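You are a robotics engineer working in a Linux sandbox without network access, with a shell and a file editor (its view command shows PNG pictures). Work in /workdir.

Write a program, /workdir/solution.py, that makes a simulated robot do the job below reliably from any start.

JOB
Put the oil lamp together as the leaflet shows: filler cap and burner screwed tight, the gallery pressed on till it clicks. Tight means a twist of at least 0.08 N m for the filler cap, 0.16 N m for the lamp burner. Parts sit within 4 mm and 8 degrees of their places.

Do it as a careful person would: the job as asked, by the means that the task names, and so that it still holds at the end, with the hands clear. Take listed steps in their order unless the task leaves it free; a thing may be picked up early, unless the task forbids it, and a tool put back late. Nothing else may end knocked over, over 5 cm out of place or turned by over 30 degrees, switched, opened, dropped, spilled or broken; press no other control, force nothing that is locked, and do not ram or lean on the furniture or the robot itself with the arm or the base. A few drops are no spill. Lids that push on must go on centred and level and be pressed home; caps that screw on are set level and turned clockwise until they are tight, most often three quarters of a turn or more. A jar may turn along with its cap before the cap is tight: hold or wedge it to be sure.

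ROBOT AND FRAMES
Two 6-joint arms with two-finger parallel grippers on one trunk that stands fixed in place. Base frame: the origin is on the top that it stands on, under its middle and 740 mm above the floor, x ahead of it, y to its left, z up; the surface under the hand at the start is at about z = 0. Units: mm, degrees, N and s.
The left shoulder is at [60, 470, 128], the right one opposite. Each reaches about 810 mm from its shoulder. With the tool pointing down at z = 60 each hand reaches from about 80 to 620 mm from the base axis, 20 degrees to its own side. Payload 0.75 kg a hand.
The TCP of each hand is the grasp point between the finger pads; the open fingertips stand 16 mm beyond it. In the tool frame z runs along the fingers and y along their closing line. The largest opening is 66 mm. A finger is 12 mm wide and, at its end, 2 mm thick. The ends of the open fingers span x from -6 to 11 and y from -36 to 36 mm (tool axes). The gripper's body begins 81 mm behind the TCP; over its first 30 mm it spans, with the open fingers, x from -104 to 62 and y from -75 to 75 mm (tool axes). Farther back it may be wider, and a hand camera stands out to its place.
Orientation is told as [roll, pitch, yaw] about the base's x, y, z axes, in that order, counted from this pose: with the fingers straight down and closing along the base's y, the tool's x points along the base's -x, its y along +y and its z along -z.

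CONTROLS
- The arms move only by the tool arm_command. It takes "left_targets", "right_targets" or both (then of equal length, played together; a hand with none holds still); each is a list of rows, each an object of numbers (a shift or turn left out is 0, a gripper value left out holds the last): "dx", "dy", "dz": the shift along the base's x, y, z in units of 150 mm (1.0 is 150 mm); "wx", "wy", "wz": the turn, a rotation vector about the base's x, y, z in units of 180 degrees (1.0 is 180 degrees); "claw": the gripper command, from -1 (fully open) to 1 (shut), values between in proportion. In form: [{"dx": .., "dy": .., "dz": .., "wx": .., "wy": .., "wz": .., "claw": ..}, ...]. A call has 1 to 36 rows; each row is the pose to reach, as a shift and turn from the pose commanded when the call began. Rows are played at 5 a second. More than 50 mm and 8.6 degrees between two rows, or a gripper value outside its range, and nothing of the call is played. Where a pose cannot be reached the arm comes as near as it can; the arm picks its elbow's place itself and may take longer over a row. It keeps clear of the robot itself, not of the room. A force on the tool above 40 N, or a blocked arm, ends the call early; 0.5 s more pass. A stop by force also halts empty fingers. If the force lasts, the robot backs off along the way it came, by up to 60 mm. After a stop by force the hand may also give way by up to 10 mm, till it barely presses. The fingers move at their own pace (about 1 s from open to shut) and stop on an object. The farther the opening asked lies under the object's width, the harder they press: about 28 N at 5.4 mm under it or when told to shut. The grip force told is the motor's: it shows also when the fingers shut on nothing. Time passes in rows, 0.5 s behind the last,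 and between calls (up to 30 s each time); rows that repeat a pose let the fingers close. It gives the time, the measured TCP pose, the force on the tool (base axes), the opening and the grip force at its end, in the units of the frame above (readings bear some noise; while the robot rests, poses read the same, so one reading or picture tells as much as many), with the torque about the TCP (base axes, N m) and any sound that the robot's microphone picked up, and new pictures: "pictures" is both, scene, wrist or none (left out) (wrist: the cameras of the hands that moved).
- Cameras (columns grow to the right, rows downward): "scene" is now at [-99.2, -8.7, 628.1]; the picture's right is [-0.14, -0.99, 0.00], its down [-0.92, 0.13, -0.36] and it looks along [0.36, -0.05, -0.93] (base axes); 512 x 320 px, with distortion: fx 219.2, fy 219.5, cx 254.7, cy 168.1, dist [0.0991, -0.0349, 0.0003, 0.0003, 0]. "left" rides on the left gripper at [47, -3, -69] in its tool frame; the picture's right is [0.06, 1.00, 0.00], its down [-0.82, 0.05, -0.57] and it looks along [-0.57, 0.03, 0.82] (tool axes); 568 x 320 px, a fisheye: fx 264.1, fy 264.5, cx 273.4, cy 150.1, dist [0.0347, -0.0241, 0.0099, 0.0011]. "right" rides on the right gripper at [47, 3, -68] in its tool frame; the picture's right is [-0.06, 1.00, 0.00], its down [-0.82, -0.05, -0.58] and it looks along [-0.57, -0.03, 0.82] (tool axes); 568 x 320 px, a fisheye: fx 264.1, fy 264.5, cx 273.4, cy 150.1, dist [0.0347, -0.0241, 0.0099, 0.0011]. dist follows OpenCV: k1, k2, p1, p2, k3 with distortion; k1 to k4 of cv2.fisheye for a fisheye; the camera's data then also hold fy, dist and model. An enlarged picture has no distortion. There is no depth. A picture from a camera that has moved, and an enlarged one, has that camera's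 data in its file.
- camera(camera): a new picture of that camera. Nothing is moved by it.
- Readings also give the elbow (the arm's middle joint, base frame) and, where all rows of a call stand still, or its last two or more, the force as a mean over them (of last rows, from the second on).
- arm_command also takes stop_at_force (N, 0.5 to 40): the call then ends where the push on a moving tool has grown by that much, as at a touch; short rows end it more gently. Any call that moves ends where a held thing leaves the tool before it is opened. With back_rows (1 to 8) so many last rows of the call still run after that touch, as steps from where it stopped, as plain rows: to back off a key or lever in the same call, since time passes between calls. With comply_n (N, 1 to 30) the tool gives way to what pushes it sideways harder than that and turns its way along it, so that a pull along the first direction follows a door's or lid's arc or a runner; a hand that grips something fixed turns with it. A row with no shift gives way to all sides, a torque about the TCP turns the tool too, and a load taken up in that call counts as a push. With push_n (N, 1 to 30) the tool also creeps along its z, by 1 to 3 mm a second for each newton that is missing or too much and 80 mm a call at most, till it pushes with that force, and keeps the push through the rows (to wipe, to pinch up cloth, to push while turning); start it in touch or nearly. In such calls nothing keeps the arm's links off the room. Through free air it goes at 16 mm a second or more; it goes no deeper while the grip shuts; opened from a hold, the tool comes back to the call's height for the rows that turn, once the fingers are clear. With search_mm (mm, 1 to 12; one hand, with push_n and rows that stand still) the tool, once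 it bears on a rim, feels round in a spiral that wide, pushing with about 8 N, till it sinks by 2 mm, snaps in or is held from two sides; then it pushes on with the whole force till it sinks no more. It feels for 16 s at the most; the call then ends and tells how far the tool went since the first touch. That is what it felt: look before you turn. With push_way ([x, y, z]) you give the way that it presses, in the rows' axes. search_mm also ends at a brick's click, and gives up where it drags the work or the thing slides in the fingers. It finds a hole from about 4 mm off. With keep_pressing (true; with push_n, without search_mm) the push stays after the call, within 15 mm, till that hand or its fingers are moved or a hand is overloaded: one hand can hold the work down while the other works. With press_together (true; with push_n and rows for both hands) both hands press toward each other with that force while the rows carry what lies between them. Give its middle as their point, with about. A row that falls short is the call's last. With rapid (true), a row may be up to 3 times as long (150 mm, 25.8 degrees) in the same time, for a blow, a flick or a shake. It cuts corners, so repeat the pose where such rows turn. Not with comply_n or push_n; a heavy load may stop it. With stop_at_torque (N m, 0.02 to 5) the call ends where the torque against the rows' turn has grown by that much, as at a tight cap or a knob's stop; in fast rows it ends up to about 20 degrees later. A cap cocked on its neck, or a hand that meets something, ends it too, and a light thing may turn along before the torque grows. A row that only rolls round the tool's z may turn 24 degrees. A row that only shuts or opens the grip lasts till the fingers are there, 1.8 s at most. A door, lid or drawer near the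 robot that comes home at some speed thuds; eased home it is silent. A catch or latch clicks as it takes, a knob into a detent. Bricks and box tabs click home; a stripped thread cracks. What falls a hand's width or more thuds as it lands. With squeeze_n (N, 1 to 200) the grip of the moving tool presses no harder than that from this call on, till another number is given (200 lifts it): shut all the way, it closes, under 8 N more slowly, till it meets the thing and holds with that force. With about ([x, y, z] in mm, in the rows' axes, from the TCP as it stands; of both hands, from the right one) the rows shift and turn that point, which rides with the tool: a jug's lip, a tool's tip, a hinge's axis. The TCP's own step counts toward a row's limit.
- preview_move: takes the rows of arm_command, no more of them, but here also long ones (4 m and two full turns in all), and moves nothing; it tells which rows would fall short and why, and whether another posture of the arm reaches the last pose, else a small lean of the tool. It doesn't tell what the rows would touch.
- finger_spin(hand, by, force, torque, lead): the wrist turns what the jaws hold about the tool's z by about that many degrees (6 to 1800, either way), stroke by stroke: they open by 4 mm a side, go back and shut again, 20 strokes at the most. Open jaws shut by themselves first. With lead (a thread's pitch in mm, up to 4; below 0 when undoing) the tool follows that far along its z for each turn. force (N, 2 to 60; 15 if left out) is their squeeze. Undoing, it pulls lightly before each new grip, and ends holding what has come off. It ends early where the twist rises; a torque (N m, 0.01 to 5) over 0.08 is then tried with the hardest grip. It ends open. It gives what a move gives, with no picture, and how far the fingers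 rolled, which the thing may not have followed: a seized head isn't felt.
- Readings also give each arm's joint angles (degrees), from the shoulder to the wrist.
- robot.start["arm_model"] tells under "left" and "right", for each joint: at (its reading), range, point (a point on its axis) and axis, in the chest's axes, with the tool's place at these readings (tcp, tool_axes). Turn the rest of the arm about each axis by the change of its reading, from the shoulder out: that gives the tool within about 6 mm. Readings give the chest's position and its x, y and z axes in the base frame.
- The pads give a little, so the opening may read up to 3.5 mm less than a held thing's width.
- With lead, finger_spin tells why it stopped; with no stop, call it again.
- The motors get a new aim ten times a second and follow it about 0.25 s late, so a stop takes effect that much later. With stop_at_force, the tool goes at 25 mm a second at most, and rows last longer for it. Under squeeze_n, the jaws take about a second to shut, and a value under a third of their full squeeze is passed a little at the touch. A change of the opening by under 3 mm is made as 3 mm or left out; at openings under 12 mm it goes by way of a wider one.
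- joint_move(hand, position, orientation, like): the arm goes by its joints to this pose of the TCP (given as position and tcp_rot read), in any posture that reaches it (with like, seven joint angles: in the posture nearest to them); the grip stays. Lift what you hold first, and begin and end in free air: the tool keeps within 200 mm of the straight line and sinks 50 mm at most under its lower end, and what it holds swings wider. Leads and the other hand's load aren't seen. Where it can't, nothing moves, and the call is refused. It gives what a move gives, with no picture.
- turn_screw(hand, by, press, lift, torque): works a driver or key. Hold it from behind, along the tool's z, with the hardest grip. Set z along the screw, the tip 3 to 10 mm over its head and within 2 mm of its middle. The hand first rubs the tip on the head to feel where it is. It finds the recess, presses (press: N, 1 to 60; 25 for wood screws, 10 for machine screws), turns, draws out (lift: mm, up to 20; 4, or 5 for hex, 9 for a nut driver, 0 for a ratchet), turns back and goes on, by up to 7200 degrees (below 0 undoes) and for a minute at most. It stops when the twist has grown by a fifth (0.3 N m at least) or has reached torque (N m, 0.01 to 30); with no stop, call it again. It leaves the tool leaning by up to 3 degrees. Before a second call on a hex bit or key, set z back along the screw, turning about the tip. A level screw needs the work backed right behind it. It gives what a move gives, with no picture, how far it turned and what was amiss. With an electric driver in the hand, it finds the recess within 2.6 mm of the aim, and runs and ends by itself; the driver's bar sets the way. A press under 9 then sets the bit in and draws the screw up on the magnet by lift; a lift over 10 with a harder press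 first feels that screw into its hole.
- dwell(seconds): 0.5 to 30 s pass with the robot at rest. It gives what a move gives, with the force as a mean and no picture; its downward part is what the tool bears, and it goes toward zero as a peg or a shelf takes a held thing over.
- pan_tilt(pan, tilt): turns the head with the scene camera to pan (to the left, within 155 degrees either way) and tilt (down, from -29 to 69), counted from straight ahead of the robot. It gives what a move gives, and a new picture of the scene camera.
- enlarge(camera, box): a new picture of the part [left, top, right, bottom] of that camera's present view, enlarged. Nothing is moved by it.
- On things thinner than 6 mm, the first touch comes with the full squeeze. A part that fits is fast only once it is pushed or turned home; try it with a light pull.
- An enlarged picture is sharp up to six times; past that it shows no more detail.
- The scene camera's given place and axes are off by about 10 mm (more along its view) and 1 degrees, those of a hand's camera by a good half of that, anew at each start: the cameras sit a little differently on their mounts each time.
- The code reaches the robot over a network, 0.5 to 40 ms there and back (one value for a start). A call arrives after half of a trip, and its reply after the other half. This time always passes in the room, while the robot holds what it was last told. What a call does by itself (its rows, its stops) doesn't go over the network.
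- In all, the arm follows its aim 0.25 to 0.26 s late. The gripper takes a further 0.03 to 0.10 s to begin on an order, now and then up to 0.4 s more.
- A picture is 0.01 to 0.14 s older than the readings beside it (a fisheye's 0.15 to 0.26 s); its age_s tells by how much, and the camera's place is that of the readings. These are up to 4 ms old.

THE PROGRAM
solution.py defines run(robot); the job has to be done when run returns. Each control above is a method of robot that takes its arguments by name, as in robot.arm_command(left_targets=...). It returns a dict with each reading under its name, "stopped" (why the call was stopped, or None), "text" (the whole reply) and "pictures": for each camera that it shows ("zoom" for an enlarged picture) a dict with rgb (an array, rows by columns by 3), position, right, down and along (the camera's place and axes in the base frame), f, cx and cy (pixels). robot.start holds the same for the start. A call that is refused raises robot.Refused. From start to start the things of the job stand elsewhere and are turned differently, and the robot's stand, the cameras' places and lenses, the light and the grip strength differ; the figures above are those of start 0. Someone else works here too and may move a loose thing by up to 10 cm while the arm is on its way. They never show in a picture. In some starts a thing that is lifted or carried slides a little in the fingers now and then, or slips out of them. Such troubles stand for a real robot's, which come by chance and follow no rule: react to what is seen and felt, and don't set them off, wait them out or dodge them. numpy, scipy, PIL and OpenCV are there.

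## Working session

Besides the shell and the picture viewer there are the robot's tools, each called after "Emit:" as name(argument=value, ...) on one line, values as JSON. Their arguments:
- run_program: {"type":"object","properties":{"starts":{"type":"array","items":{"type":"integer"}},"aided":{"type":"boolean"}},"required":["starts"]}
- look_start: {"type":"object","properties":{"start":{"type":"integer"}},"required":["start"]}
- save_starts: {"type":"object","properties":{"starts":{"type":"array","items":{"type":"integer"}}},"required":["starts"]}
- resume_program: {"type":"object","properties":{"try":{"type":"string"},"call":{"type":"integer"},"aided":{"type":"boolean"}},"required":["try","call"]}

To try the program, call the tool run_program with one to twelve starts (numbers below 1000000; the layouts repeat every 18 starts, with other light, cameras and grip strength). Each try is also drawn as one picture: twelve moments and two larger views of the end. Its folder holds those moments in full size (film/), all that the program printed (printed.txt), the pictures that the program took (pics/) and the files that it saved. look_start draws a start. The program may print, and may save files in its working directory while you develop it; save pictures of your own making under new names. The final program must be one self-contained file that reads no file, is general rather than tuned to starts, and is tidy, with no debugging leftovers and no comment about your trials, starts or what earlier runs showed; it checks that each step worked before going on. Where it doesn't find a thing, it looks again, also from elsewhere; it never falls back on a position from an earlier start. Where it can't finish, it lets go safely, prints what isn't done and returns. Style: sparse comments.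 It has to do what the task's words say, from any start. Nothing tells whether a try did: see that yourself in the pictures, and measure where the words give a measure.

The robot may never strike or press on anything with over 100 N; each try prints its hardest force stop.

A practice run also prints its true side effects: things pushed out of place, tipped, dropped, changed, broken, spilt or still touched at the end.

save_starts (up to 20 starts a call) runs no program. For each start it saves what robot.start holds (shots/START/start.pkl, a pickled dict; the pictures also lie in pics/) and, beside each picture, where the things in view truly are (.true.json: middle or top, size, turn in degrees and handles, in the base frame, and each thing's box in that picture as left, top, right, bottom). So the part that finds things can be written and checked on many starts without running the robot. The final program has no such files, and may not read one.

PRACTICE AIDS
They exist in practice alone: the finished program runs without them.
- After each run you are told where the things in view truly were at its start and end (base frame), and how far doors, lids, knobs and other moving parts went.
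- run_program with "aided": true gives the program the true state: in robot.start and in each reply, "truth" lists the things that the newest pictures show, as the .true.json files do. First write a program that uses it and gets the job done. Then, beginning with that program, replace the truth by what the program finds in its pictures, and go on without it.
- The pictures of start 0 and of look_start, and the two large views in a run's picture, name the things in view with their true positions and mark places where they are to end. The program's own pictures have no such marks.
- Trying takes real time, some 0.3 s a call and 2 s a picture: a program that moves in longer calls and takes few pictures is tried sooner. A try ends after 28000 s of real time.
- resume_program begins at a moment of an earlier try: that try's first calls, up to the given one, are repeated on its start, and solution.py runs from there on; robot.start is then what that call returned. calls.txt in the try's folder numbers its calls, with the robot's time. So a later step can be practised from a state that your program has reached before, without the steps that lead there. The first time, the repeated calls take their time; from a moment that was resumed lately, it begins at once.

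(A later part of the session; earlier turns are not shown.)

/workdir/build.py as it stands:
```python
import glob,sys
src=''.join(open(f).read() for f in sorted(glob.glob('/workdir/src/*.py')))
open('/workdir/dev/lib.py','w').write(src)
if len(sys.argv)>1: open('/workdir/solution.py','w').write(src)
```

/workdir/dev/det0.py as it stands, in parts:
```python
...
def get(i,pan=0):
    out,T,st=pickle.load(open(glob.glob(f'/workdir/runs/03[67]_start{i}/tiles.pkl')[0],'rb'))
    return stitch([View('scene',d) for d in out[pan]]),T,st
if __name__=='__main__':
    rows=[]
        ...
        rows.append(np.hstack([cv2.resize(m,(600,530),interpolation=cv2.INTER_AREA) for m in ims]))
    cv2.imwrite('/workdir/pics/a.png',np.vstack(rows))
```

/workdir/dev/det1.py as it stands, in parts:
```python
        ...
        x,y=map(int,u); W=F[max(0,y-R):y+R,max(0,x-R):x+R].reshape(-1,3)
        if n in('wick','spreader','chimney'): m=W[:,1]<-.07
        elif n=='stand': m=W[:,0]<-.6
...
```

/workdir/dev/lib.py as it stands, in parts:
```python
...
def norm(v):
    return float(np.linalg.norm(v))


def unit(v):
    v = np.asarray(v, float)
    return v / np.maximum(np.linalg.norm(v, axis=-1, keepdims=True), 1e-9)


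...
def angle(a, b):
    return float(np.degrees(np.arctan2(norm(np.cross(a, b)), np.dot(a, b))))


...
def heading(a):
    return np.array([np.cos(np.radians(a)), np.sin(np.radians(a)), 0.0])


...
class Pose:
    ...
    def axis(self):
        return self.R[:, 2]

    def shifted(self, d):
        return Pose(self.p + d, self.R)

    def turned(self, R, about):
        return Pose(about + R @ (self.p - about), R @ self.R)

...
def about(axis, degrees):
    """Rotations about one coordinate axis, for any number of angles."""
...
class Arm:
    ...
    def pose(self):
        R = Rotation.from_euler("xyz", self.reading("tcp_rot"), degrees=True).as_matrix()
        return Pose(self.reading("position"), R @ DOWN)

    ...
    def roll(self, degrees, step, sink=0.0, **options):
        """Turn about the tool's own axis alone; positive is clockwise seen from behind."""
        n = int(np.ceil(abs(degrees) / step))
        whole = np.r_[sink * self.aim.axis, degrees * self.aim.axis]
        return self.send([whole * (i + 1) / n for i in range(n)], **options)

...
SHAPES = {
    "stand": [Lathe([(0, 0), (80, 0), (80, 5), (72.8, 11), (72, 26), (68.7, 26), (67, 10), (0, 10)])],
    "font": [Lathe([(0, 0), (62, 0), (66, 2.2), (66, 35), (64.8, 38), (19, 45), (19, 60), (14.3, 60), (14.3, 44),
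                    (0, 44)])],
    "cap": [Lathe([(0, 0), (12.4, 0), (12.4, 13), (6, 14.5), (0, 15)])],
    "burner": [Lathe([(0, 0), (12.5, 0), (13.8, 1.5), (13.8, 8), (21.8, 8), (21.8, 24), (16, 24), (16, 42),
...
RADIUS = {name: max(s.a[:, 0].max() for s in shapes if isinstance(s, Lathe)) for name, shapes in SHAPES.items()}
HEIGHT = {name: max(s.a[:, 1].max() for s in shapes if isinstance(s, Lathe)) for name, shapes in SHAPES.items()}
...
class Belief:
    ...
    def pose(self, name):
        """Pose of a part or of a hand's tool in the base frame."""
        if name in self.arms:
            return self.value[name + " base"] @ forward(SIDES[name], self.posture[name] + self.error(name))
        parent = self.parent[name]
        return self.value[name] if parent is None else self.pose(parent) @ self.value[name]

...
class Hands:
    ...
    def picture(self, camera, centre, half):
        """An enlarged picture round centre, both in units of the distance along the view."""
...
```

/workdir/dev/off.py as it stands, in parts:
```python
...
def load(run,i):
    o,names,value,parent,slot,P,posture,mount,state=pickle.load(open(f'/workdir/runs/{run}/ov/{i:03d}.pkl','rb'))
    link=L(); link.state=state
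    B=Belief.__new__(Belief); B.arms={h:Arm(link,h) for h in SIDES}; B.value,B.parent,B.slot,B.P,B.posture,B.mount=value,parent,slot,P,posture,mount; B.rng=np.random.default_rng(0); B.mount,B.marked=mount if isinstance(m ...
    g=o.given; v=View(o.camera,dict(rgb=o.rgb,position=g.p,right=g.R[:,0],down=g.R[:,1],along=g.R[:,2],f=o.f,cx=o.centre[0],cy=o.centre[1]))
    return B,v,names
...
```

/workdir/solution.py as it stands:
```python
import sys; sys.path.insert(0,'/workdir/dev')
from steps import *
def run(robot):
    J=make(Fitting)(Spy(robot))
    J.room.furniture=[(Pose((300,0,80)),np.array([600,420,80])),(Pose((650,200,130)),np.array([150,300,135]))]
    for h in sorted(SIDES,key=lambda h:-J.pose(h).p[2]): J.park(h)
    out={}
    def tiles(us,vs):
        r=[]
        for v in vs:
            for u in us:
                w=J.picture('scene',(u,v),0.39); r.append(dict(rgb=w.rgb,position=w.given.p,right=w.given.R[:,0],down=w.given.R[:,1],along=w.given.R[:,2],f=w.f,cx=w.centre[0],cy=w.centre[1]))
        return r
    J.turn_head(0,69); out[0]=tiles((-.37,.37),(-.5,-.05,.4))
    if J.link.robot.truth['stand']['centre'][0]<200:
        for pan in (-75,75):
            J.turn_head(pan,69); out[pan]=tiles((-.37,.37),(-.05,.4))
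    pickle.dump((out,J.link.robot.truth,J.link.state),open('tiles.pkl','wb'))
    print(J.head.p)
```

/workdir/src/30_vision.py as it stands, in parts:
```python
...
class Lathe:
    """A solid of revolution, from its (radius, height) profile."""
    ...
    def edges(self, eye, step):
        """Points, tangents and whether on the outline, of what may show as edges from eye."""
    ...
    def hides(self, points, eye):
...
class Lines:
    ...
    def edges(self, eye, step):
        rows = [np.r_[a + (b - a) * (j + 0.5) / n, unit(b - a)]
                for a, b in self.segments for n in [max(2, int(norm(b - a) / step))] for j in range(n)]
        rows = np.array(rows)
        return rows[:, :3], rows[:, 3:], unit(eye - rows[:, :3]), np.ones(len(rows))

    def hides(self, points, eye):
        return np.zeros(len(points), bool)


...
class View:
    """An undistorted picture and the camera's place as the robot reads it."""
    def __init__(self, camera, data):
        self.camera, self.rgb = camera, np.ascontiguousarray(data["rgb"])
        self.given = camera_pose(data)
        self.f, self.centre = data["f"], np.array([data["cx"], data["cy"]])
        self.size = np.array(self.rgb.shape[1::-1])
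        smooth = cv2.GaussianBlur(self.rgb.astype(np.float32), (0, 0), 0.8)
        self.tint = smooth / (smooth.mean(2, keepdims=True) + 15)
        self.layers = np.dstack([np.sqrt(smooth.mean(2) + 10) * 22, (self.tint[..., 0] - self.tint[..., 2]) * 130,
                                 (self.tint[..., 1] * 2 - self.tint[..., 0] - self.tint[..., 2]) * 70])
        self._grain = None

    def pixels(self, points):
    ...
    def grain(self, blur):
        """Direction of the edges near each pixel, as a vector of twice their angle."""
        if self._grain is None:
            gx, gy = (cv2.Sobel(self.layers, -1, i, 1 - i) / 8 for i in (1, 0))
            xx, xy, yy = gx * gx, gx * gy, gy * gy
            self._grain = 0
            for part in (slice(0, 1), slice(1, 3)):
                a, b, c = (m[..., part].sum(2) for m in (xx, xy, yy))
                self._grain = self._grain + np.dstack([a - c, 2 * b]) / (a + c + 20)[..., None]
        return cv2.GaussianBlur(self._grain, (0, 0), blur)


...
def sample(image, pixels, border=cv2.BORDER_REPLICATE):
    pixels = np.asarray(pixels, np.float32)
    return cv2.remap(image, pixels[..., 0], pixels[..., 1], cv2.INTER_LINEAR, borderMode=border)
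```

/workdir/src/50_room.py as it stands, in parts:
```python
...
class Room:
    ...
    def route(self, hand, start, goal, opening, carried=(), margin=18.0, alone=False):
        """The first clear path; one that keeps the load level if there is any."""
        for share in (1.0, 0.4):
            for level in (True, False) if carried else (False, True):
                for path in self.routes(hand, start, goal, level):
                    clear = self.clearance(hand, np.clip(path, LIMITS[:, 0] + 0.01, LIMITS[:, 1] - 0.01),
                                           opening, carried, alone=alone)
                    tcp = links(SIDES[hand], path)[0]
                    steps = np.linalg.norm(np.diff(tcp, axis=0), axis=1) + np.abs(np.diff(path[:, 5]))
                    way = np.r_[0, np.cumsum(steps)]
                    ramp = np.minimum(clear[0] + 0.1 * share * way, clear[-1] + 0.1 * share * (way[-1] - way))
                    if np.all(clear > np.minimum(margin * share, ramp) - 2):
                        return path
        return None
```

```bash
cd /workdir && cat > src/45_scan.py <<'E'


# ---------------------------------------------------------------- finding things on the table

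Find = namedtuple("Find", "score name pose")
BLOCK = [Lathe([(3, 0), (22.6, 0), (22.6, 20), (3, 20)])]
STUFF = {"stand": "iron", "font": "brass", "ring": "brass", "burner": "brass", "gallery": "brass", "cap": "brass",
         "shade": "green", "chimney": "pale", "wick": "pale", "spreader": "pale", "block": "wood"}


def ramp(x, low, high):
    return np.clip((x - low) / (high - low), 0, 1)


def stitch(tiles, f=640.0):
    """One picture from several enlargements of the same view."""
    low = np.min([-t.centre / t.f for t in tiles], 0)
    size = ((np.max([(t.size - 1 - t.centre) / t.f for t in tiles], 0) - low) * f).astype(int)
    rgb = np.zeros((size[1], size[0], 3), np.uint8)
    for t in tiles:
        M = np.c_[np.eye(2) * f / t.f, -low * f - t.centre * f / t.f]
        cv2.warpAffine(t.rgb, M, tuple(size), rgb, borderMode=cv2.BORDER_TRANSPARENT)
    given = tiles[0].given
    return View(tiles[0].camera, dict(zip(("right", "down", "along"), given.R.T), rgb=rgb, position=given.p,
                                      f=f, cx=-low[0] * f, cy=-low[1] * f))


def rests(name):
    """The poses in which a part can rest on the table, upright first."""
    profile = np.vstack([shape.a for shape in SHAPES[name]])
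    rim = cv2.convexHull(np.vstack([profile, profile * [-1, 1]]).astype(np.float32))[:, 0].astype(float)
    poses = [Pose()]
    for a, b in zip(rim, np.roll(rim, -1, 0)):
        out = unit([b[1] - a[1], a[0] - b[0]])
        tilt = np.degrees(np.arctan2(out[0], -out[1]))
        balance = (np.array([0, 0.45 * HEIGHT[name]]) - a) @ unit(b - a)
        if out[0] > -1e-6 and abs(tilt) > 45 and norm(b - a) > 10 and -2 < balance < norm(b - a) + 2:
            poses.append(Pose(Z * (out @ a), about(1, abs(tilt))))
    return poses


class Scan:
    """Tells the table from what stands on it, and matches the parts' silhouettes against that."""

    def __init__(self, view, eye):
        self.view, self.eye = view, eye
        logs = np.log(cv2.GaussianBlur(view.rgb.astype(np.float32), (0, 0), 0.9) + 8)
        colour = logs @ np.float32([[1 / 3, 1, -1], [1 / 3, 0, 2], [1 / 3, -1, -1]])
        coarse = colour[::8, ::8]
        ground = self.ground(np.dstack(np.meshgrid(*(np.arange(n)[::8] for n in view.size))))
        bare = (np.abs(ground[..., :2] - [200, 0]) < [350, 400]).all(2) & (coarse[..., 0] > 4.0)
        usual = np.median(coarse[bare] if bare.any() else coarse.reshape(-1, 3), 0)
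        for _ in range(2):
            like = (np.abs(coarse - usual) < [0.6, 0.08, 0.07]).all(2, keepdims=True).astype(np.float32)
            sums = cv2.GaussianBlur(np.dstack([(coarse - usual) * like, like]), (0, 0), view.f / 90)
            usual = usual + sums[..., :3] / (sums[..., 3:] + 0.02)
        light, warm, green = np.moveaxis(colour - cv2.resize(usual, tuple(view.size)), 2, 0)
        self.table = ramp(abs(warm), 0.11, 0.05) * ramp(abs(green), 0.14, 0.08) * ramp(light, -1.1, -0.8)
        self.stuff = {"brass": ramp(warm, 0.2, 0.45) * ramp(green, 0.2, 0.3),
                      "wood": ramp(warm, 0.1, 0.2) * ramp(green, 0.42, 0.3) * ramp(light, -0.9, -0.6),
                      "green": ramp(warm, 0, -0.2) * ramp(green, 0.3, 0.6),
                      "iron": ramp(warm, -0.05, -0.15) * ramp(green, 0.3, 0.2) * ramp(light, -0.4, -0.6),
                      "pale": ramp(warm, -0.05, -0.11) * ramp(green, 0.25, 0.15) * ramp(light, -0.7, -0.45)}

    def ground(self, pixels, height=0.0):
        rays = self.view.rays(pixels) @ self.eye.R.T
        return self.eye.p + rays * (height - self.eye.p[2]) / np.minimum(rays[..., 2:], -0.1)

    def pixels(self, points):
        return self.view.pixels(self.eye.inv @ points)

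    def silhouette(self, name, pose, border):
        """A part's mask and the pixel of its top left corner."""
        circle = np.array([heading(a) for a in range(0, 361, 18)])
        rings = [self.pixels(pose @ (s.a[:, :1, None] * circle + s.a[:, 1:, None] * Z)) for s in SHAPES.get(name, BLOCK)]
        quads = np.concatenate([np.stack([a[:, :-1], a[:, 1:], b[:, 1:], b[:, :-1]], 2).reshape(-1, 4, 2)
                                for a in rings for b in [np.roll(a, -1, 0)]]).clip(-400, self.view.size + 400)
        corner = quads.min((0, 1)).astype(int) - border
        mask = np.zeros((quads.max((0, 1)).astype(int) + border + 2 - corner)[::-1], np.uint8)
        for quad in np.round((quads - corner) * 8).astype(np.int32):
            cv2.fillConvexPoly(mask, quad, 1, shift=3)
        return mask, corner

    @staticmethod
    def patch(image, corner, shape):
        """A cut from a map, with zeros where it reaches past the picture."""
        return cv2.warpAffine(image, np.c_[np.eye(2), -corner], tuple(shape[::-1]), flags=cv2.INTER_NEAREST)

    def match(self, name, pose, reach):
        """Slide a silhouette by up to reach pixels to where it has its stuff inside and table round it."""
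        mask, corner = self.silhouette(name, pose, 8)
        core = cv2.erode(mask, np.ones((2, 2), np.uint8)).astype(np.float32)
        band = (cv2.dilate(mask, np.ones((13, 13), np.uint8)) - cv2.dilate(mask, np.ones((3, 3), np.uint8)))
        stuff, table = (self.patch(m, corner - reach, np.add(mask.shape, 2 * reach))
                        for m in (self.stuff[STUFF[name]], self.table))
        scores = sum(cv2.matchTemplate(image, np.float32(weights / max(weights.sum(), 1)), cv2.TM_CCORR)
                     for image, weights in ((0.7 * stuff - 0.3 * table, core), (0.7 * table - 0.3 * stuff, band)))
        _, score, _, at = cv2.minMaxLoc(scores)
        middle = pose @ (Z * HEIGHT.get(name, 20) / 2)
        moved = self.ground(self.pixels(middle) + at - reach, middle[2])
        return Find(score - 0.4, name, pose.shifted(moved - middle))

    def edge_score(self, name, pose):
        if name not in SHAPES:
            return 0.5
        eye = pose.inv @ self.eye.p
        P, T, out, _ = (np.concatenate(x) for x in zip(*[s.edges(eye, RADIUS[name] / 6) for s in SHAPES[name]]))
        seen = ~np.any([s.hides(P + 0.2 * out, eye) for s in SHAPES[name]], 0)
        u = self.pixels(pose @ P[seen])
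        t = unit(self.pixels(pose @ (P + 0.1 * T)[seen]) - u)
        doubled = np.c_[t[:, 1] ** 2 - t[:, 0] ** 2, -2 * t[:, 0] * t[:, 1]]
        shifts = np.mgrid[-2:3, -2:3].reshape(2, -1).T[:, None]
        return float((sample(self.view.grain(0.7), u + shifts, cv2.BORDER_CONSTANT) * doubled).sum(2).mean(1).max())

    def seeds(self, name):
        """Pixels at which a patch of the part's stuff and size stands out."""
        scale = self.view.f / max(1.2 * self.eye.p[2], 100)
        size = max(3.0, 0.6 * scale * min(RADIUS.get(name, 23), 50))
        stuff = cv2.resize(self.stuff[STUFF[name]], None, fx=0.5, fy=0.5, interpolation=cv2.INTER_AREA)
        peaks = cv2.GaussianBlur(stuff, (0, 0), size / 2) - 0.8 * cv2.GaussianBlur(stuff, (0, 0), 1.3 * size)
        near = cv2.GaussianBlur(cv2.resize(self.table, peaks.shape[::-1]), (0, 0), size + 3)
        peaks *= ramp(near, 0.05, 0.4)
        at = np.argwhere((peaks == cv2.dilate(peaks, np.ones((int(size) * 2 + 1,) * 2))) & (peaks > 0.06))
        return 2.0 * at[np.argsort(-peaks[tuple(at.T)])][:8, ::-1]

    def candidates(self, name, tipped):
        found = []
        poses = rests(name) if tipped else [Pose()]
        for seed in self.seeds(name):
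            tried = []
            for rest in poses:
                middle = rest @ (Z * HEIGHT.get(name, 20) / 2)
                spot = self.ground(seed, middle[2])
                reach = int(0.6 * max(RADIUS.get(name, 23), middle[2]) * self.view.f / norm(spot - self.eye.p)) + 6
                for yaw in range(0, 360, 15) if abs(rest.axis[2]) < 0.99 else [0]:
                    tried.append(self.match(name, rest.turned(about(2, yaw), middle).shifted(spot - middle), reach))
            for find in sorted(tried, key=lambda f: -f.score)[:3]:
                find = self.match(name, find.pose, 5)
                if find.score > 0.25 and -230 < find.pose.p[0] < 720 and abs(find.pose.p[1]) < 560:
                    found.append(find._replace(score=find.score + self.edge_score(name, find.pose)))
        return found

    def explain(self, name, pose):
        """Take a known part out of the maps."""
        mask, corner = self.silhouette(name, pose, 4)
        whole = self.patch(cv2.dilate(mask, np.ones((3, 3), np.uint8)), -corner, self.table.shape) > 0
        self.table[whole] = 0.4
        for stuff in self.stuff.values():
            stuff[whole] = 0

    def find(self, names, tipped=()):
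        """Poses for as many of these things as can be told apart, the surest first."""
        names, found = list(names), {}
        pool = [find for name in names for find in self.candidates(name, name in tipped)]
        for find in sorted(pool, key=lambda f: -f.score):
            if find.name not in found and find.score > 0.7 and self.match(find.name, find.pose, 0).score > 0.25:
                found[find.name] = find
                self.explain(find.name, find.pose)
        self.pool = pool
        return found

    def bare_share(self, name, pose):
        """How much of a part's silhouette shows bare table."""
        mask, corner = self.silhouette(name, pose, 2)
        core = cv2.erode(mask, np.ones((3, 3), np.uint8))
        return float((self.patch(self.table, corner, mask.shape) * core).sum() / max(core.sum(), 1))
E
python3 - <<'E'
s=open('/workdir/src/30_vision.py').read()
s=s.replace("        self._grain = None\n","        self._grain, self._blurred = None, {}\n")
s=s.replace("        return cv2.GaussianBlur(self._grain, (0, 0), blur)","""        if blur not in self._blurred:
            self._blurred = {blur: cv2.GaussianBlur(self._grain, (0, 0), blur)}
        return self._blurred[blur]""")
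open('/workdir/src/30_vision.py','w').write(s)
s=open('/workdir/src/50_room.py').read()
s=s.replace("ramp = np.minimum(clear[0]","wanted = np.minimum(clear[0]").replace("np.minimum(margin * share, ramp)","np.minimum(margin * share, wanted)")
open('/workdir/src/50_room.py','w').write(s)
E
python3 build.py
cat > dev/det2.py <<'E'
import sys,glob; sys.path.insert(0,'/workdir/dev')
from harness import *
def get(i,pan=0):
    out,T,st=pickle.load(open(glob.glob(f'/workdir/runs/03[67]_start{i}/tiles.pkl')[0],'rb'))
    return stitch([View('scene',d) for d in out[pan]]),T,st
if __name__=='__main__':
  print({n:[(round(angle(p.axis,Z)),round(p.p[2],1)) for p in rests(n)] for n in SHAPES})
  for i in map(int,sys.argv[1:]):
    v,T,st=get(i); t=time.time(); S=Scan(v,v.given); F=S.find(STUFF,['burner']); line=f'{i} {time.time()-t:.0f}s '
    for n in STUFF:
        c=np.array(T[n]['centre'])
        mid=lambda f:f.pose@(Z*HEIGHT.get(f.name,20)/2)
        wrong=max([f.score for f in S.pool if (f.name==n)!=(norm(mid(f)-c)<35) and (f.name==n or norm(mid(f)-c)<35)],default=0)
        line+=f'{n[:3]} '+(f'{F[n].score*100:.0f}/{wrong*100:.0f}'+(' WRONG' if norm(mid(F[n])-c)>35 else '') if n in F else 'MISSING')+' '
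    print(line,flush=True)
E
cd dev && python3 det2.py $(seq 18 35)
```

```text
{'stand': [(0, np.float64(0.0)), (180, np.float64(26.0))], 'font': [(0, np.float64(0.0)), (180, np.float64(60.0)), (90, np.float64(66.0))], 'cap': [(0, np.float64(0.0)), (90, np.float64(12.4))], 'burner': [(0, np.float64(0.0)), (108, np.float64(28.1)), (180, np.float64(68.0))], 'ring': [(0, np.float64(0.0)), (180, np.float64(12.3)), (90, np.float64(63.0))], 'wick': [(0, np.float64(0.0)), (180, np.float64(25.7)), (90, np.float64(11.1))], 'spreader': [(0, np.float64(0.0)), (180, np.float64(32.5)), (80, np.float64(3.8))], 'gallery': [(0, np.float64(0.0)), (180, np.float64(28.0)), (89, np.float64(25.2))], 'chimney': [(0, np.float64(0.0)), (94, np.float64(28.6)), (180, np.float64(150.0))], 'shade': [(0, np.float64(0.0)), (116, np.float64(65.2)), (180, np.float64(88.0))]}
18 2s sta 176/113 fon MISSING rin 207/103 bur 90/104 gal 220/104 cap 223/91 sha 182/0 chi 135/75 wic 192/135 spr 162/135 blo 128/82 
19 2s sta 197/54 fon 197/86 rin 237/86 bur 151/133 gal 217/133 cap 221/105 sha 180/0 chi 110/52 wic 215/155 spr 202/155 blo 123/78 
20 2s sta 202/49 fon 201/87 rin 235/87 bur 134/154 gal 223/154 cap 230/50 sha 199/0 chi 170/57 wic 83/160 WRONG spr 236/160 blo 124/80 
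21 2s sta 206/54 fon 203/104 rin 223/104 bur 137/123 gal 223/123 cap 227/85 sha 204/0 chi 149/97 wic 205/135 spr 161/135 blo 121/135 
22 2s sta 213/57 fon 207/207 WRONG rin 218/218 WRONG bur 150/152 WRONG gal 230/115 cap 220/80 sha 200/200 WRONG chi 158/55 wic 215/215 WRONG spr 163/134 blo 121/163 WRONG 
23 2s sta 214/52 fon 222/73 rin 227/73 bur 160/129 gal 215/116 cap 220/98 sha 209/0 chi 156/55 wic 180/129 spr 153/129 blo 132/0 
24 3s sta 212/54 fon 190/103 rin 223/0 bur 173/128 gal 216/104 cap 228/85 sha 196/0 chi 156/69 wic 187/140 spr 136/140 blo 115/0 
25 3s sta 201/53 fon 202/100 rin 217/100 bur 118/132 gal 211/132 cap 231/99 sha 207/0 chi 170/56 wic 194/141 spr 172/141 blo 127/0 
26 2s sta 216/45 fon 208/107 rin 231/29 bur 204/131 gal 223/131 cap 219/93 sha 197/0 chi 166/74 wic 219/150 spr 182/150 blo 120/0 
27 2s sta 208/55 fon 229/64 rin 221/81 bur 179/122 gal 228/122 cap 227/98 sha 204/0 chi 179/62 wic 211/132 spr 164/132 blo 127/81 
28 4s sta 220/47 fon 197/79 rin 236/79 bur 129/140 gal 227/140 cap 217/106 sha 210/0 chi 174/63 wic 206/136 spr 159/136 blo 117/0 
29 2s sta 220/54 fon 221/76 rin 226/76 bur 144/127 gal 227/110 cap 227/94 sha 207/0 chi 175/78 wic 203/153 spr 202/153 blo 126/0 
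30 2s sta 193/52 fon 219/70 rin 220/70 bur 191/135 gal 209/104 cap 215/114 sha 179/0 chi 163/81 wic 217/151 spr 219/151 blo 129/0 
31 2s sta 180/51 fon 181/65 rin 199/78 bur 194/140 gal 205/131 cap 215/72 sha 164/0 chi 158/60 wic 217/153 spr 165/153 blo 116/78 
32 3s sta 185/53 fon 203/74 rin 202/38 bur 143/143 gal 221/143 cap 218/102 sha 186/0 chi 173/70 wic 210/98 spr MISSING blo 129/79 
33 4s sta 210/54 fon 223/83 rin 233/83 bur 117/134 gal 212/134 cap 239/90 sha 203/0 chi 167/42 wic 217/150 spr 189/150 blo 119/79 
34 3s sta 212/51 fon 205/80 rin 237/80 bur 208/113 gal 214/113 cap 233/74 sha 199/0 chi 160/70 wic 208/142 spr 166/142 blo 122/88 
35 2s sta 200/52 fon 217/76 rin 231/76 bur 175/130 gal 224/130 cap 235/93 sha 205/0 chi 165/55 wic MISSING spr 128/90 blo 128/0 
```

```bash
cd /workdir/dev && cat > det3.py <<'E'
from det2 import *
ims=[]
for a in sys.argv[1:]:
    i,n=a.split(':'); v,T,st=get(int(i)); S=Scan(v,v.given)
    c=np.array(T[n]['centre']); u=S.pixels(c); R=int(max(T[n]['size'])*.5*v.f/norm(c-v.given.p)*1.5+25)
    cut=lambda m:cv2.resize(Scan.patch(m,(u-R).astype(int),(2*R,2*R)),(220,220),interpolation=cv2.INTER_CUBIC)
    im=v.rgb.copy(); C=S.candidates(n,n=='burner'); print(a,'seeds',np.round(S.seeds(n)-u).tolist()[:8],[(round(f.score,2),round(S.match(n,f.pose,0).score,2),(f.pose.p-c).round().tolist()) for f in C][:5])
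    for f in sorted(C,key=lambda f:-f.score)[:1]:
        m,co=S.silhouette(n,f.pose,2); cs,_=cv2.findContours(m,cv2.RETR_LIST,cv2.CHAIN_APPROX_NONE,offset=tuple(map(int,co))); cv2.drawContours(im,cs,-1,(255,0,255))
    ims.append(np.vstack([cut(im)[...,::-1]]+[cv2.cvtColor(np.uint8(np.clip(cut(m),0,1)*255),cv2.COLOR_GRAY2BGR) for m in (S.stuff[STUFF[n]],S.table)]))
cv2.imwrite('/workdir/pics/a.png',np.hstack(ims))
E
python3 det3.py 18:font 18:burner 20:wick 22:font 32:spreader 35:wick 25:burner 33:burner
```

```text
18:font seeds [[22.0, -6.0], [590.0, -80.0], [-30.0, -168.0], [378.0, -104.0], [284.0, -198.0]] [(0.64, 0.37, [5.0, 11.0, -30.0]), (1.03, 0.46, [176.0, 40.0, -30.0])]
18:burner seeds [[239.0, 17.0], [-427.0, 119.0], [-323.0, 73.0], [-305.0, 119.0], [-415.0, -77.0], [3.0, 1.0], [-81.0, -97.0], [-335.0, -63.0]] [(1.04, 0.54, [-40.0, -218.0, 54.0]), (1.01, 0.54, [-49.0, -216.0, 14.0]), (0.93, 0.51, [-40.0, -210.0, 14.0]), (0.64, 0.4, [-154.0, 421.0, 14.0]), (0.54, 0.39, [-152.0, 428.0, 14.0])]
20:wick seeds [[-74.0, -187.0], [548.0, -511.0], [106.0, -169.0], [36.0, -437.0], [328.0, -461.0], [38.0, -537.0], [-354.0, -477.0], [-10.0, -477.0]] [(1.6, 0.63, [164.0, 76.0, -13.0]), (0.55, 0.42, [455.0, -20.0, -13.0]), (0.82, 0.31, [461.0, -365.0, -13.0]), (0.87, 0.49, [588.0, -30.0, -13.0]), (0.67, 0.45, [510.0, 433.0, -13.0])]
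22:font seeds [[-13.0, -8.0], [439.0, 112.0], [567.0, -84.0], [-51.0, -166.0], [309.0, -200.0]] [(2.07, 0.75, [9.0, 34.0, -30.0]), (0.98, 0.44, [193.0, 82.0, -30.0])]
32:spreader seeds [[52.0, 278.0], [-2.0, 466.0], [-28.0, 102.0], [186.0, 106.0], [162.0, 98.0], [344.0, 618.0], [-26.0, -6.0], [-100.0, 60.0]] [(0.98, 0.56, [-400.0, -39.0, -16.0]), (0.7, 0.4, [-598.0, 24.0, -16.0]), (0.54, 0.45, [-157.0, 48.0, -16.0]), (0.64, 0.4, [-723.0, -271.0, -16.0]), (0.63, 0.44, [-5.0, 43.0, -16.0])]
35:wick seeds [[293.0, -339.0], [189.0, 49.0], [51.0, -279.0], [81.0, -369.0], [495.0, 253.0], [35.0, -383.0], [-3.0, -313.0], [-325.0, -305.0]] [(0.53, 0.44, [345.0, -24.0, -13.0]), (0.9, 0.42, [468.0, -63.0, -13.0]), (0.64, 0.42, [-228.0, -450.0, -13.0]), (0.87, 0.49, [497.0, -6.0, -13.0]), (0.68, 0.39, [397.0, 35.0, -13.0])]
25:burner seeds [[-21.0, -17.0], [-125.0, -273.0], [-277.0, 7.0], [-255.0, -37.0], [-179.0, -29.0], [-467.0, -185.0], [-41.0, -121.0], [-391.0, -209.0]] [(1.18, 0.74, [27.0, 39.0, 14.0]), (1.13, 0.72, [32.0, 32.0, 14.0]), (1.02, 0.61, [-0.0, 27.0, 54.0]), (1.32, 0.66, [338.0, 136.0, 54.0]), (0.9, 0.6, [342.0, 149.0, 14.0])]
33:burner seeds [[-151.0, -220.0], [-537.0, -2.0], [-143.0, 154.0], [-425.0, -0.0], [-7.0, -10.0], [-437.0, -46.0], [-505.0, -160.0], [-427.0, -158.0]] [(1.34, 0.68, [247.0, 149.0, 54.0]), (1.26, 0.6, [246.0, 147.0, 14.0]), (1.02, 0.6, [265.0, 146.0, -14.0]), (0.36, 0.4, [50.0, 535.0, 14.0]), (0.31, 0.4, [43.0, 542.0, 14.0])]
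```

View /workdir/pics/a.png

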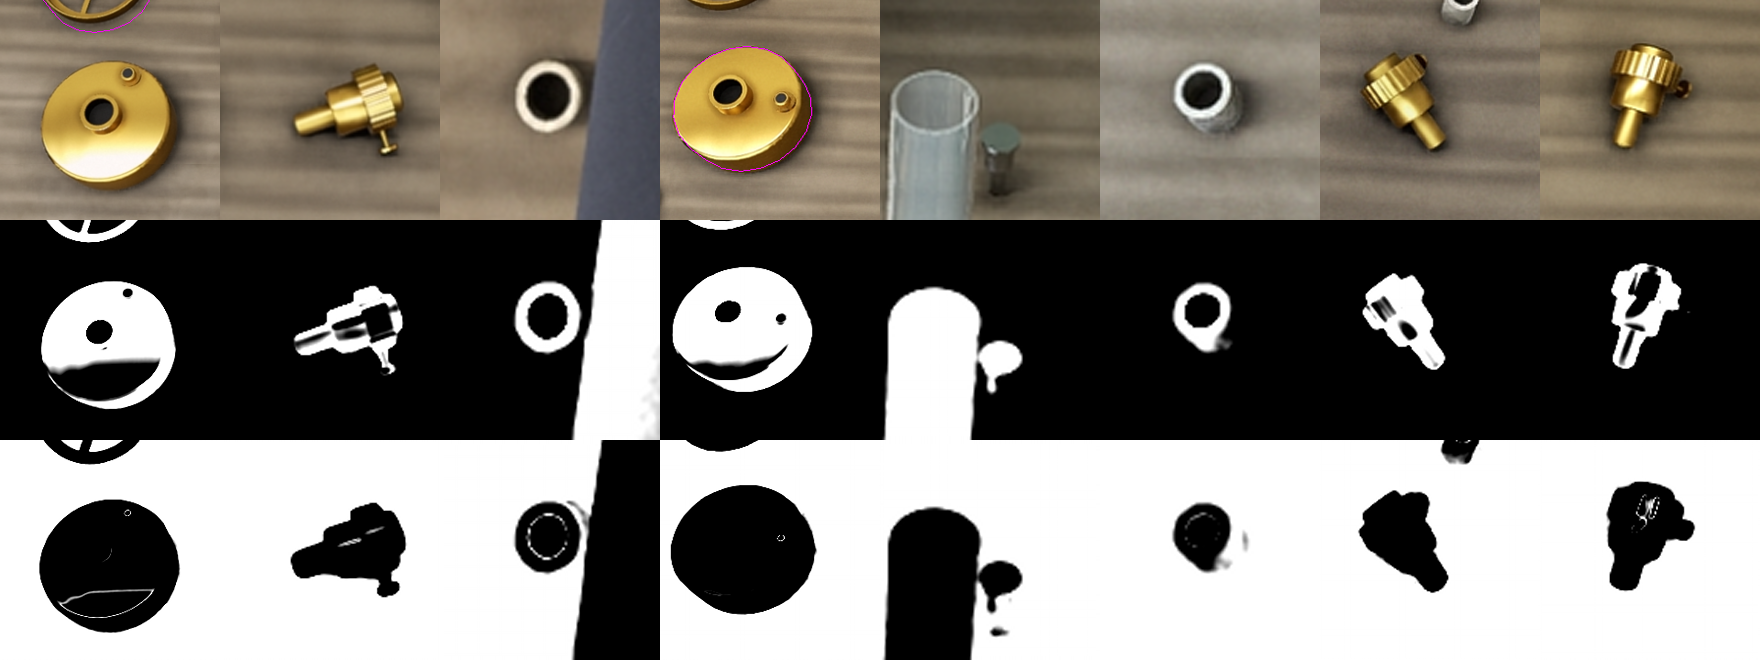

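```bash
cd /workdir && python3 - <<'E'
s=open('src/45_scan.py').read()
a=s.index("    def match("); b=s.index("    def edge_score(")
s=s[:a]+'''    def match(self, name, pose, reach):
        """Slide a silhouette by up to reach pixels to where it has its stuff inside and table round it."""
        mask, corner = self.silhouette(name, pose, 7)
        core = cv2.erode(mask, np.ones((2, 2), np.uint8))
        band = cv2.dilate(mask, np.ones((11, 11), np.uint8)) - cv2.dilate(mask, np.ones((3, 3), np.uint8))
        stuff, table = (self.patch(m, corner - reach, np.add(mask.shape, 2 * reach))
                        for m in (self.stuff[STUFF[name]], self.table))
        share, inside, outside = (
            cv2.matchTemplate(image, np.float32(weights / max(weights.sum(), 1)), cv2.TM_CCORR)
            for image, weights in ((stuff, core), (table, core), (0.4 + 0.6 * table - 0.4 * stuff, band)))
        _, score, _, at = cv2.minMaxLoc((outside - inside) * ramp(share, 0.1, 0.45))
        middle = pose @ (Z * HEIGHT.get(name, 20) / 2)
        moved = self.ground(self.pixels(middle) + at - reach, middle[2])
        return Find(score, name, pose.shifted(moved - middle))

'''+s[b:]
a=s.index("    def seeds("); b=s.index("    def bare_share(")
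s=s[:a]+'''    def seeds(self, name):
        """Pixels at which a patch of the part's stuff and size stands out from the table."""
        size = max(2.0, 0.25 * min(RADIUS.get(name, 23), 50) * self.view.f / max(self.eye.p[2], 80))
        stuff, table = (cv2.resize(m, None, fx=0.5, fy=0.5, interpolation=cv2.INTER_AREA)
                        for m in (self.stuff[STUFF[name]], self.table))
        peaks = cv2.GaussianBlur(stuff, (0, 0), 1.3 * size) * cv2.GaussianBlur(table, (0, 0), 3.5 * size) ** 2
        at = np.argwhere((peaks == cv2.dilate(peaks, np.ones((int(size) * 4 + 1,) * 2))) & (peaks > 0.02))
        at = 2.0 * at[np.argsort(-peaks[tuple(at.T)]), ::-1]
        return at[(np.abs(self.ground(at)[:, :2] - [280, 0]) < [520, 560]).all(1)][:12]

    def candidates(self, name, tipped):
        def spun(pose, yaw):
            return pose.turned(about(2, yaw), pose @ (Z * HEIGHT.get(name, 20) / 2))

        found = []
        for seed in self.seeds(name):
            for rest in rests(name) if tipped else [Pose()]:
                middle, lying = rest @ (Z * HEIGHT.get(name, 20) / 2), abs(rest.axis[2]) < 0.99
                spot = self.ground(seed, middle[2])
                reach = int(0.7 * max(RADIUS.get(name, 23), middle[2]) * self.view.f / norm(spot - self.eye.p)) + 6
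                find = max((self.match(name, spun(rest.shifted(spot - middle), yaw), reach)
                            for yaw in (range(0, 360, 20) if lying else [0])), key=lambda f: f.score)
                if find.score > 0.3:
                    find = max((self.match(name, spun(find.pose, yaw), 5)
                                for yaw in (range(-12, 13, 4) if lying else [0])), key=lambda f: f.score)
                    found.append(find._replace(score=find.score + self.edge_score(name, find.pose)))
        return found

    def explain(self, name, pose):
        """Take a known thing out of the maps."""
        mask, corner = self.silhouette(name, pose, 4)
        self.blank(self.patch(cv2.dilate(mask, np.ones((3, 3), np.uint8)), -corner, self.table.shape) > 0)

    def blank(self, where):
        self.table[where] = 0.5
        for stuff in self.stuff.values():
            stuff[where] = 0

    def find(self, names, tipped=()):
        """Poses for as many of these things as can be told apart; the sure ones are settled first."""
        found = {}
        self.pool=[]
        for least in (1.7, 1.1):
            pool = [find for name in names if name not in found for find in self.candidates(name, name in tipped)]
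            self.pool+=pool
            for find in sorted(pool, key=lambda f: -f.score):
                if find.name not in found and find.score > least and self.match(find.name, find.pose, 0).score > 0.4:
                    found[find.name] = find
                    self.explain(find.name, find.pose)
        return found

'''+s[b:]
s=s.replace('"pale": ramp(warm, -0.05, -0.11) * ramp(green, 0.25, 0.15) * ramp(light, -0.7, -0.45)}','"pale": ramp(abs(warm + 0.23), 0.18, 0.12) * ramp(green, 0.25, 0.15) * ramp(light, -0.7, -0.45)}')
s=s.replace("            return 0.5\n","            return 0.8\n")
open('src/45_scan.py','w').write(s)
E
python3 build.py; cd dev; sed -i 's/<35/<48/g; s/>35/>48/; /print({n:/d' det2.py; python3 det2.py $(seq 18 35)
```

```text
18 4s sta 175/75 fon MISSING rin 214/99 bur 116/137 gal 221/110 cap 233/114 sha 197/0 chi 133/78 wic 200/137 spr 164/137 blo 156/137 
19 3s sta 206/76 fon 219/86 rin 243/86 bur 167/140 gal 223/140 cap 240/129 sha 202/0 chi MISSING wic 219/158 spr 203/158 blo 162/115 
20 4s sta 210/64 fon 221/90 rin 238/97 bur 158/156 gal 229/156 cap 244/108 sha 217/0 chi 170/77 wic 210/210 spr 235/210 blo 160/116 
21 3s sta 208/72 fon 209/107 rin 229/107 bur 165/136 gal 226/136 cap 239/101 sha 220/0 chi 157/83 wic 207/141 spr 168/141 blo 160/168 
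22 4s sta 215/74 fon 216/100 rin 225/100 bur 163/157 gal 235/157 cap 231/103 sha 218/0 chi 157/65 wic 218/139 spr 167/139 blo 161/167 
23 3s sta 217/74 fon 232/73 rin 237/114 bur 167/136 gal 223/136 cap 233/105 sha 226/0 chi 156/71 wic 184/133 spr 158/133 blo 171/0 
24 3s sta 214/73 fon 208/104 rin 228/104 bur 186/136 gal 222/136 cap 240/88 sha 214/0 chi 156/67 wic 191/143 spr 143/143 blo 162/0 
25 5s sta 203/69 fon 217/102 rin 225/102 bur 159/140 gal 221/140 cap 241/113 sha 224/0 chi 170/63 wic 203/148 spr 180/148 blo 161/0 
26 3s sta 217/71 fon 215/46 rin 236/79 bur 211/128 gal 226/128 cap 229/98 sha 214/0 chi 165/72 wic 222/153 spr 183/153 blo 162/0 
27 4s sta 210/74 fon 234/0 rin 236/56 bur 203/126 gal 236/126 cap 245/108 sha 221/0 chi 180/76 wic 220/142 spr 166/142 blo 169/0 
28 4s sta 222/71 fon 218/78 rin 242/89 bur 163/163 gal 233/163 cap 235/117 sha 229/0 chi 175/76 wic 220/173 spr 163/173 blo 158/0 
29 4s sta 222/74 fon 226/67 rin 233/86 bur 165/135 gal 233/135 cap 244/112 sha 226/0 chi 175/81 wic 207/158 spr 207/158 blo 170/0 
30 3s sta 196/77 fon 228/72 rin 230/62 bur 204/144 gal 219/144 cap 230/96 sha 199/0 chi 163/83 wic 225/155 spr 219/155 blo 169/0 
31 3s sta 183/74 fon 201/72 rin 214/74 bur 205/151 gal 218/138 cap 238/89 sha 186/0 chi 157/75 wic 226/165 spr 173/165 blo 172/0 
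32 5s sta 187/72 fon 216/0 rin 217/117 bur 170/150 gal 230/150 cap 239/115 sha 206/0 chi 173/76 wic 222/152 spr 114/152 blo 171/117 
33 4s sta 215/71 fon 234/77 rin 239/80 bur 147/142 gal 220/142 cap 245/119 sha 223/0 chi 168/77 wic 221/152 spr 190/152 blo 164/0 
34 3s sta 218/71 fon 229/81 rin 242/86 bur 218/120 gal 219/120 cap 247/75 sha 218/0 chi 160/96 wic 213/145 spr 166/145 blo 168/0 
35 4s sta 203/71 fon 228/87 rin 239/39 bur 203/137 gal 231/137 cap 251/100 sha 224/0 chi 166/65 wic MISSING spr 185/185 WRONG blo 165/0 
```

```bash
cd /workdir/dev && python3 det3.py 18:font 18:burner 35:wick 19:chimney 32:spreader 33:burner 24:spreader 18:chimney | cut -c1-400
```

```text
18:font seeds [[2.0, -6.0], [-32.0, -150.0], [590.0, -84.0], [380.0, -104.0], [288.0, -200.0]] [(0.9, 0.57, [4.0, 11.0, -30.0]), (0.99, 0.51, [177.0, 41.0, -30.0])]
18:burner seeds [[231.0, 15.0], [11.0, -3.0], [-419.0, -73.0], [-335.0, -63.0], [-79.0, -99.0], [-431.0, 109.0], [-317.0, 77.0], [-399.0, -9.0]] [(0.79, 0.58, [-34.0, -227.0, -14.0]), (1.09, 0.64, [-52.0, -217.0, 14.0]), (1.1, 0.6, [-36.0, -216.0, 54.0]), (0.84, 0.68, [2.0, -23.0, -14.0]), (1.16, 0.85, [7.0, -41.0, 14.0])]
35:wick seeds [[81.0, -369.0], [51.0, -277.0], [-3.0, -1.0], [377.0, 253.0], [633.0, -167.0], [-345.0, 263.0], [491.0, 251.0], [243.0, 255.0]] [(0.88, 0.4, [467.0, -63.0, -13.0]), (0.51, 0.42, [345.0, -24.0, -13.0]), (1.77, 0.75, [6.0, 3.0, -13.0]), (0.63, 0.42, [-228.0, -449.0, -13.0]), (0.86, 0.48, [497.0, -6.0, -13.0])]
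19:chimney seeds [[18.0, 7.0], [-70.0, -497.0], [-236.0, -509.0], [-504.0, -501.0], [-572.0, -503.0], [-420.0, -499.0], [108.0, -453.0], [-46.0, -387.0]] [(1.12, 0.36, [-2.0, 3.0, -75.0]), (0.71, 0.48, [142.0, 111.0, -75.0]), (0.72, 0.48, [141.0, 111.0, -75.0])]
32:spreader seeds [[52.0, 278.0], [-26.0, 104.0], [-28.0, -8.0], [-206.0, 622.0], [-228.0, 620.0], [-96.0, 62.0], [-262.0, 620.0], [4.0, 10.0]] [(1.52, 0.71, [-391.0, -42.0, -16.0]), (0.53, 0.44, [-157.0, 48.0, -16.0]), (0.61, 0.42, [-5.0, 43.0, -16.0]), (0.6, 0.45, [-95.0, 121.0, -16.0]), (1.02, 0.45, [-32.0, -2.0, -16.0])]
33:burner seeds [[-151.0, -216.0], [-7.0, -14.0], [-141.0, 154.0], [-541.0, -14.0], [-423.0, 4.0], [-517.0, -142.0], [-425.0, -146.0], [-473.0, -100.0]] [(1.1, 0.69, [264.0, 145.0, -14.0]), (1.19, 0.73, [246.0, 157.0, 14.0]), (1.42, 0.76, [247.0, 148.0, 54.0]), (0.94, 0.72, [20.0, 6.0, -14.0]), (1.47, 0.9, [38.0, -1.0, 14.0])]
24:spreader seeds [[-12.0, -2.0], [-8.0, 58.0], [132.0, 234.0], [-362.0, 706.0], [158.0, 130.0], [176.0, 136.0], [-78.0, 18.0], [-328.0, 554.0]] [(1.43, 0.7, [-14.0, 13.0, -16.0]), (1.43, 0.7, [-97.0, 8.0, -16.0]), (0.51, 0.4, [-326.0, -142.0, -16.0]), (0.61, 0.4, [-215.0, -178.0, -16.0]), (0.74, 0.44, [-225.0, -203.0, -16.0])]
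18:chimney seeds [[3.0, 22.0], [85.0, 362.0], [213.0, 362.0], [-667.0, 362.0], [-743.0, 362.0], [-39.0, 362.0], [-607.0, 362.0], [-565.0, 362.0]] [(1.33, 0.86, [-8.0, -19.0, -75.0]), (0.4, 0.35, [381.0, 603.0, -75.0]), (0.78, 0.48, [370.0, 221.0, -75.0])]
```

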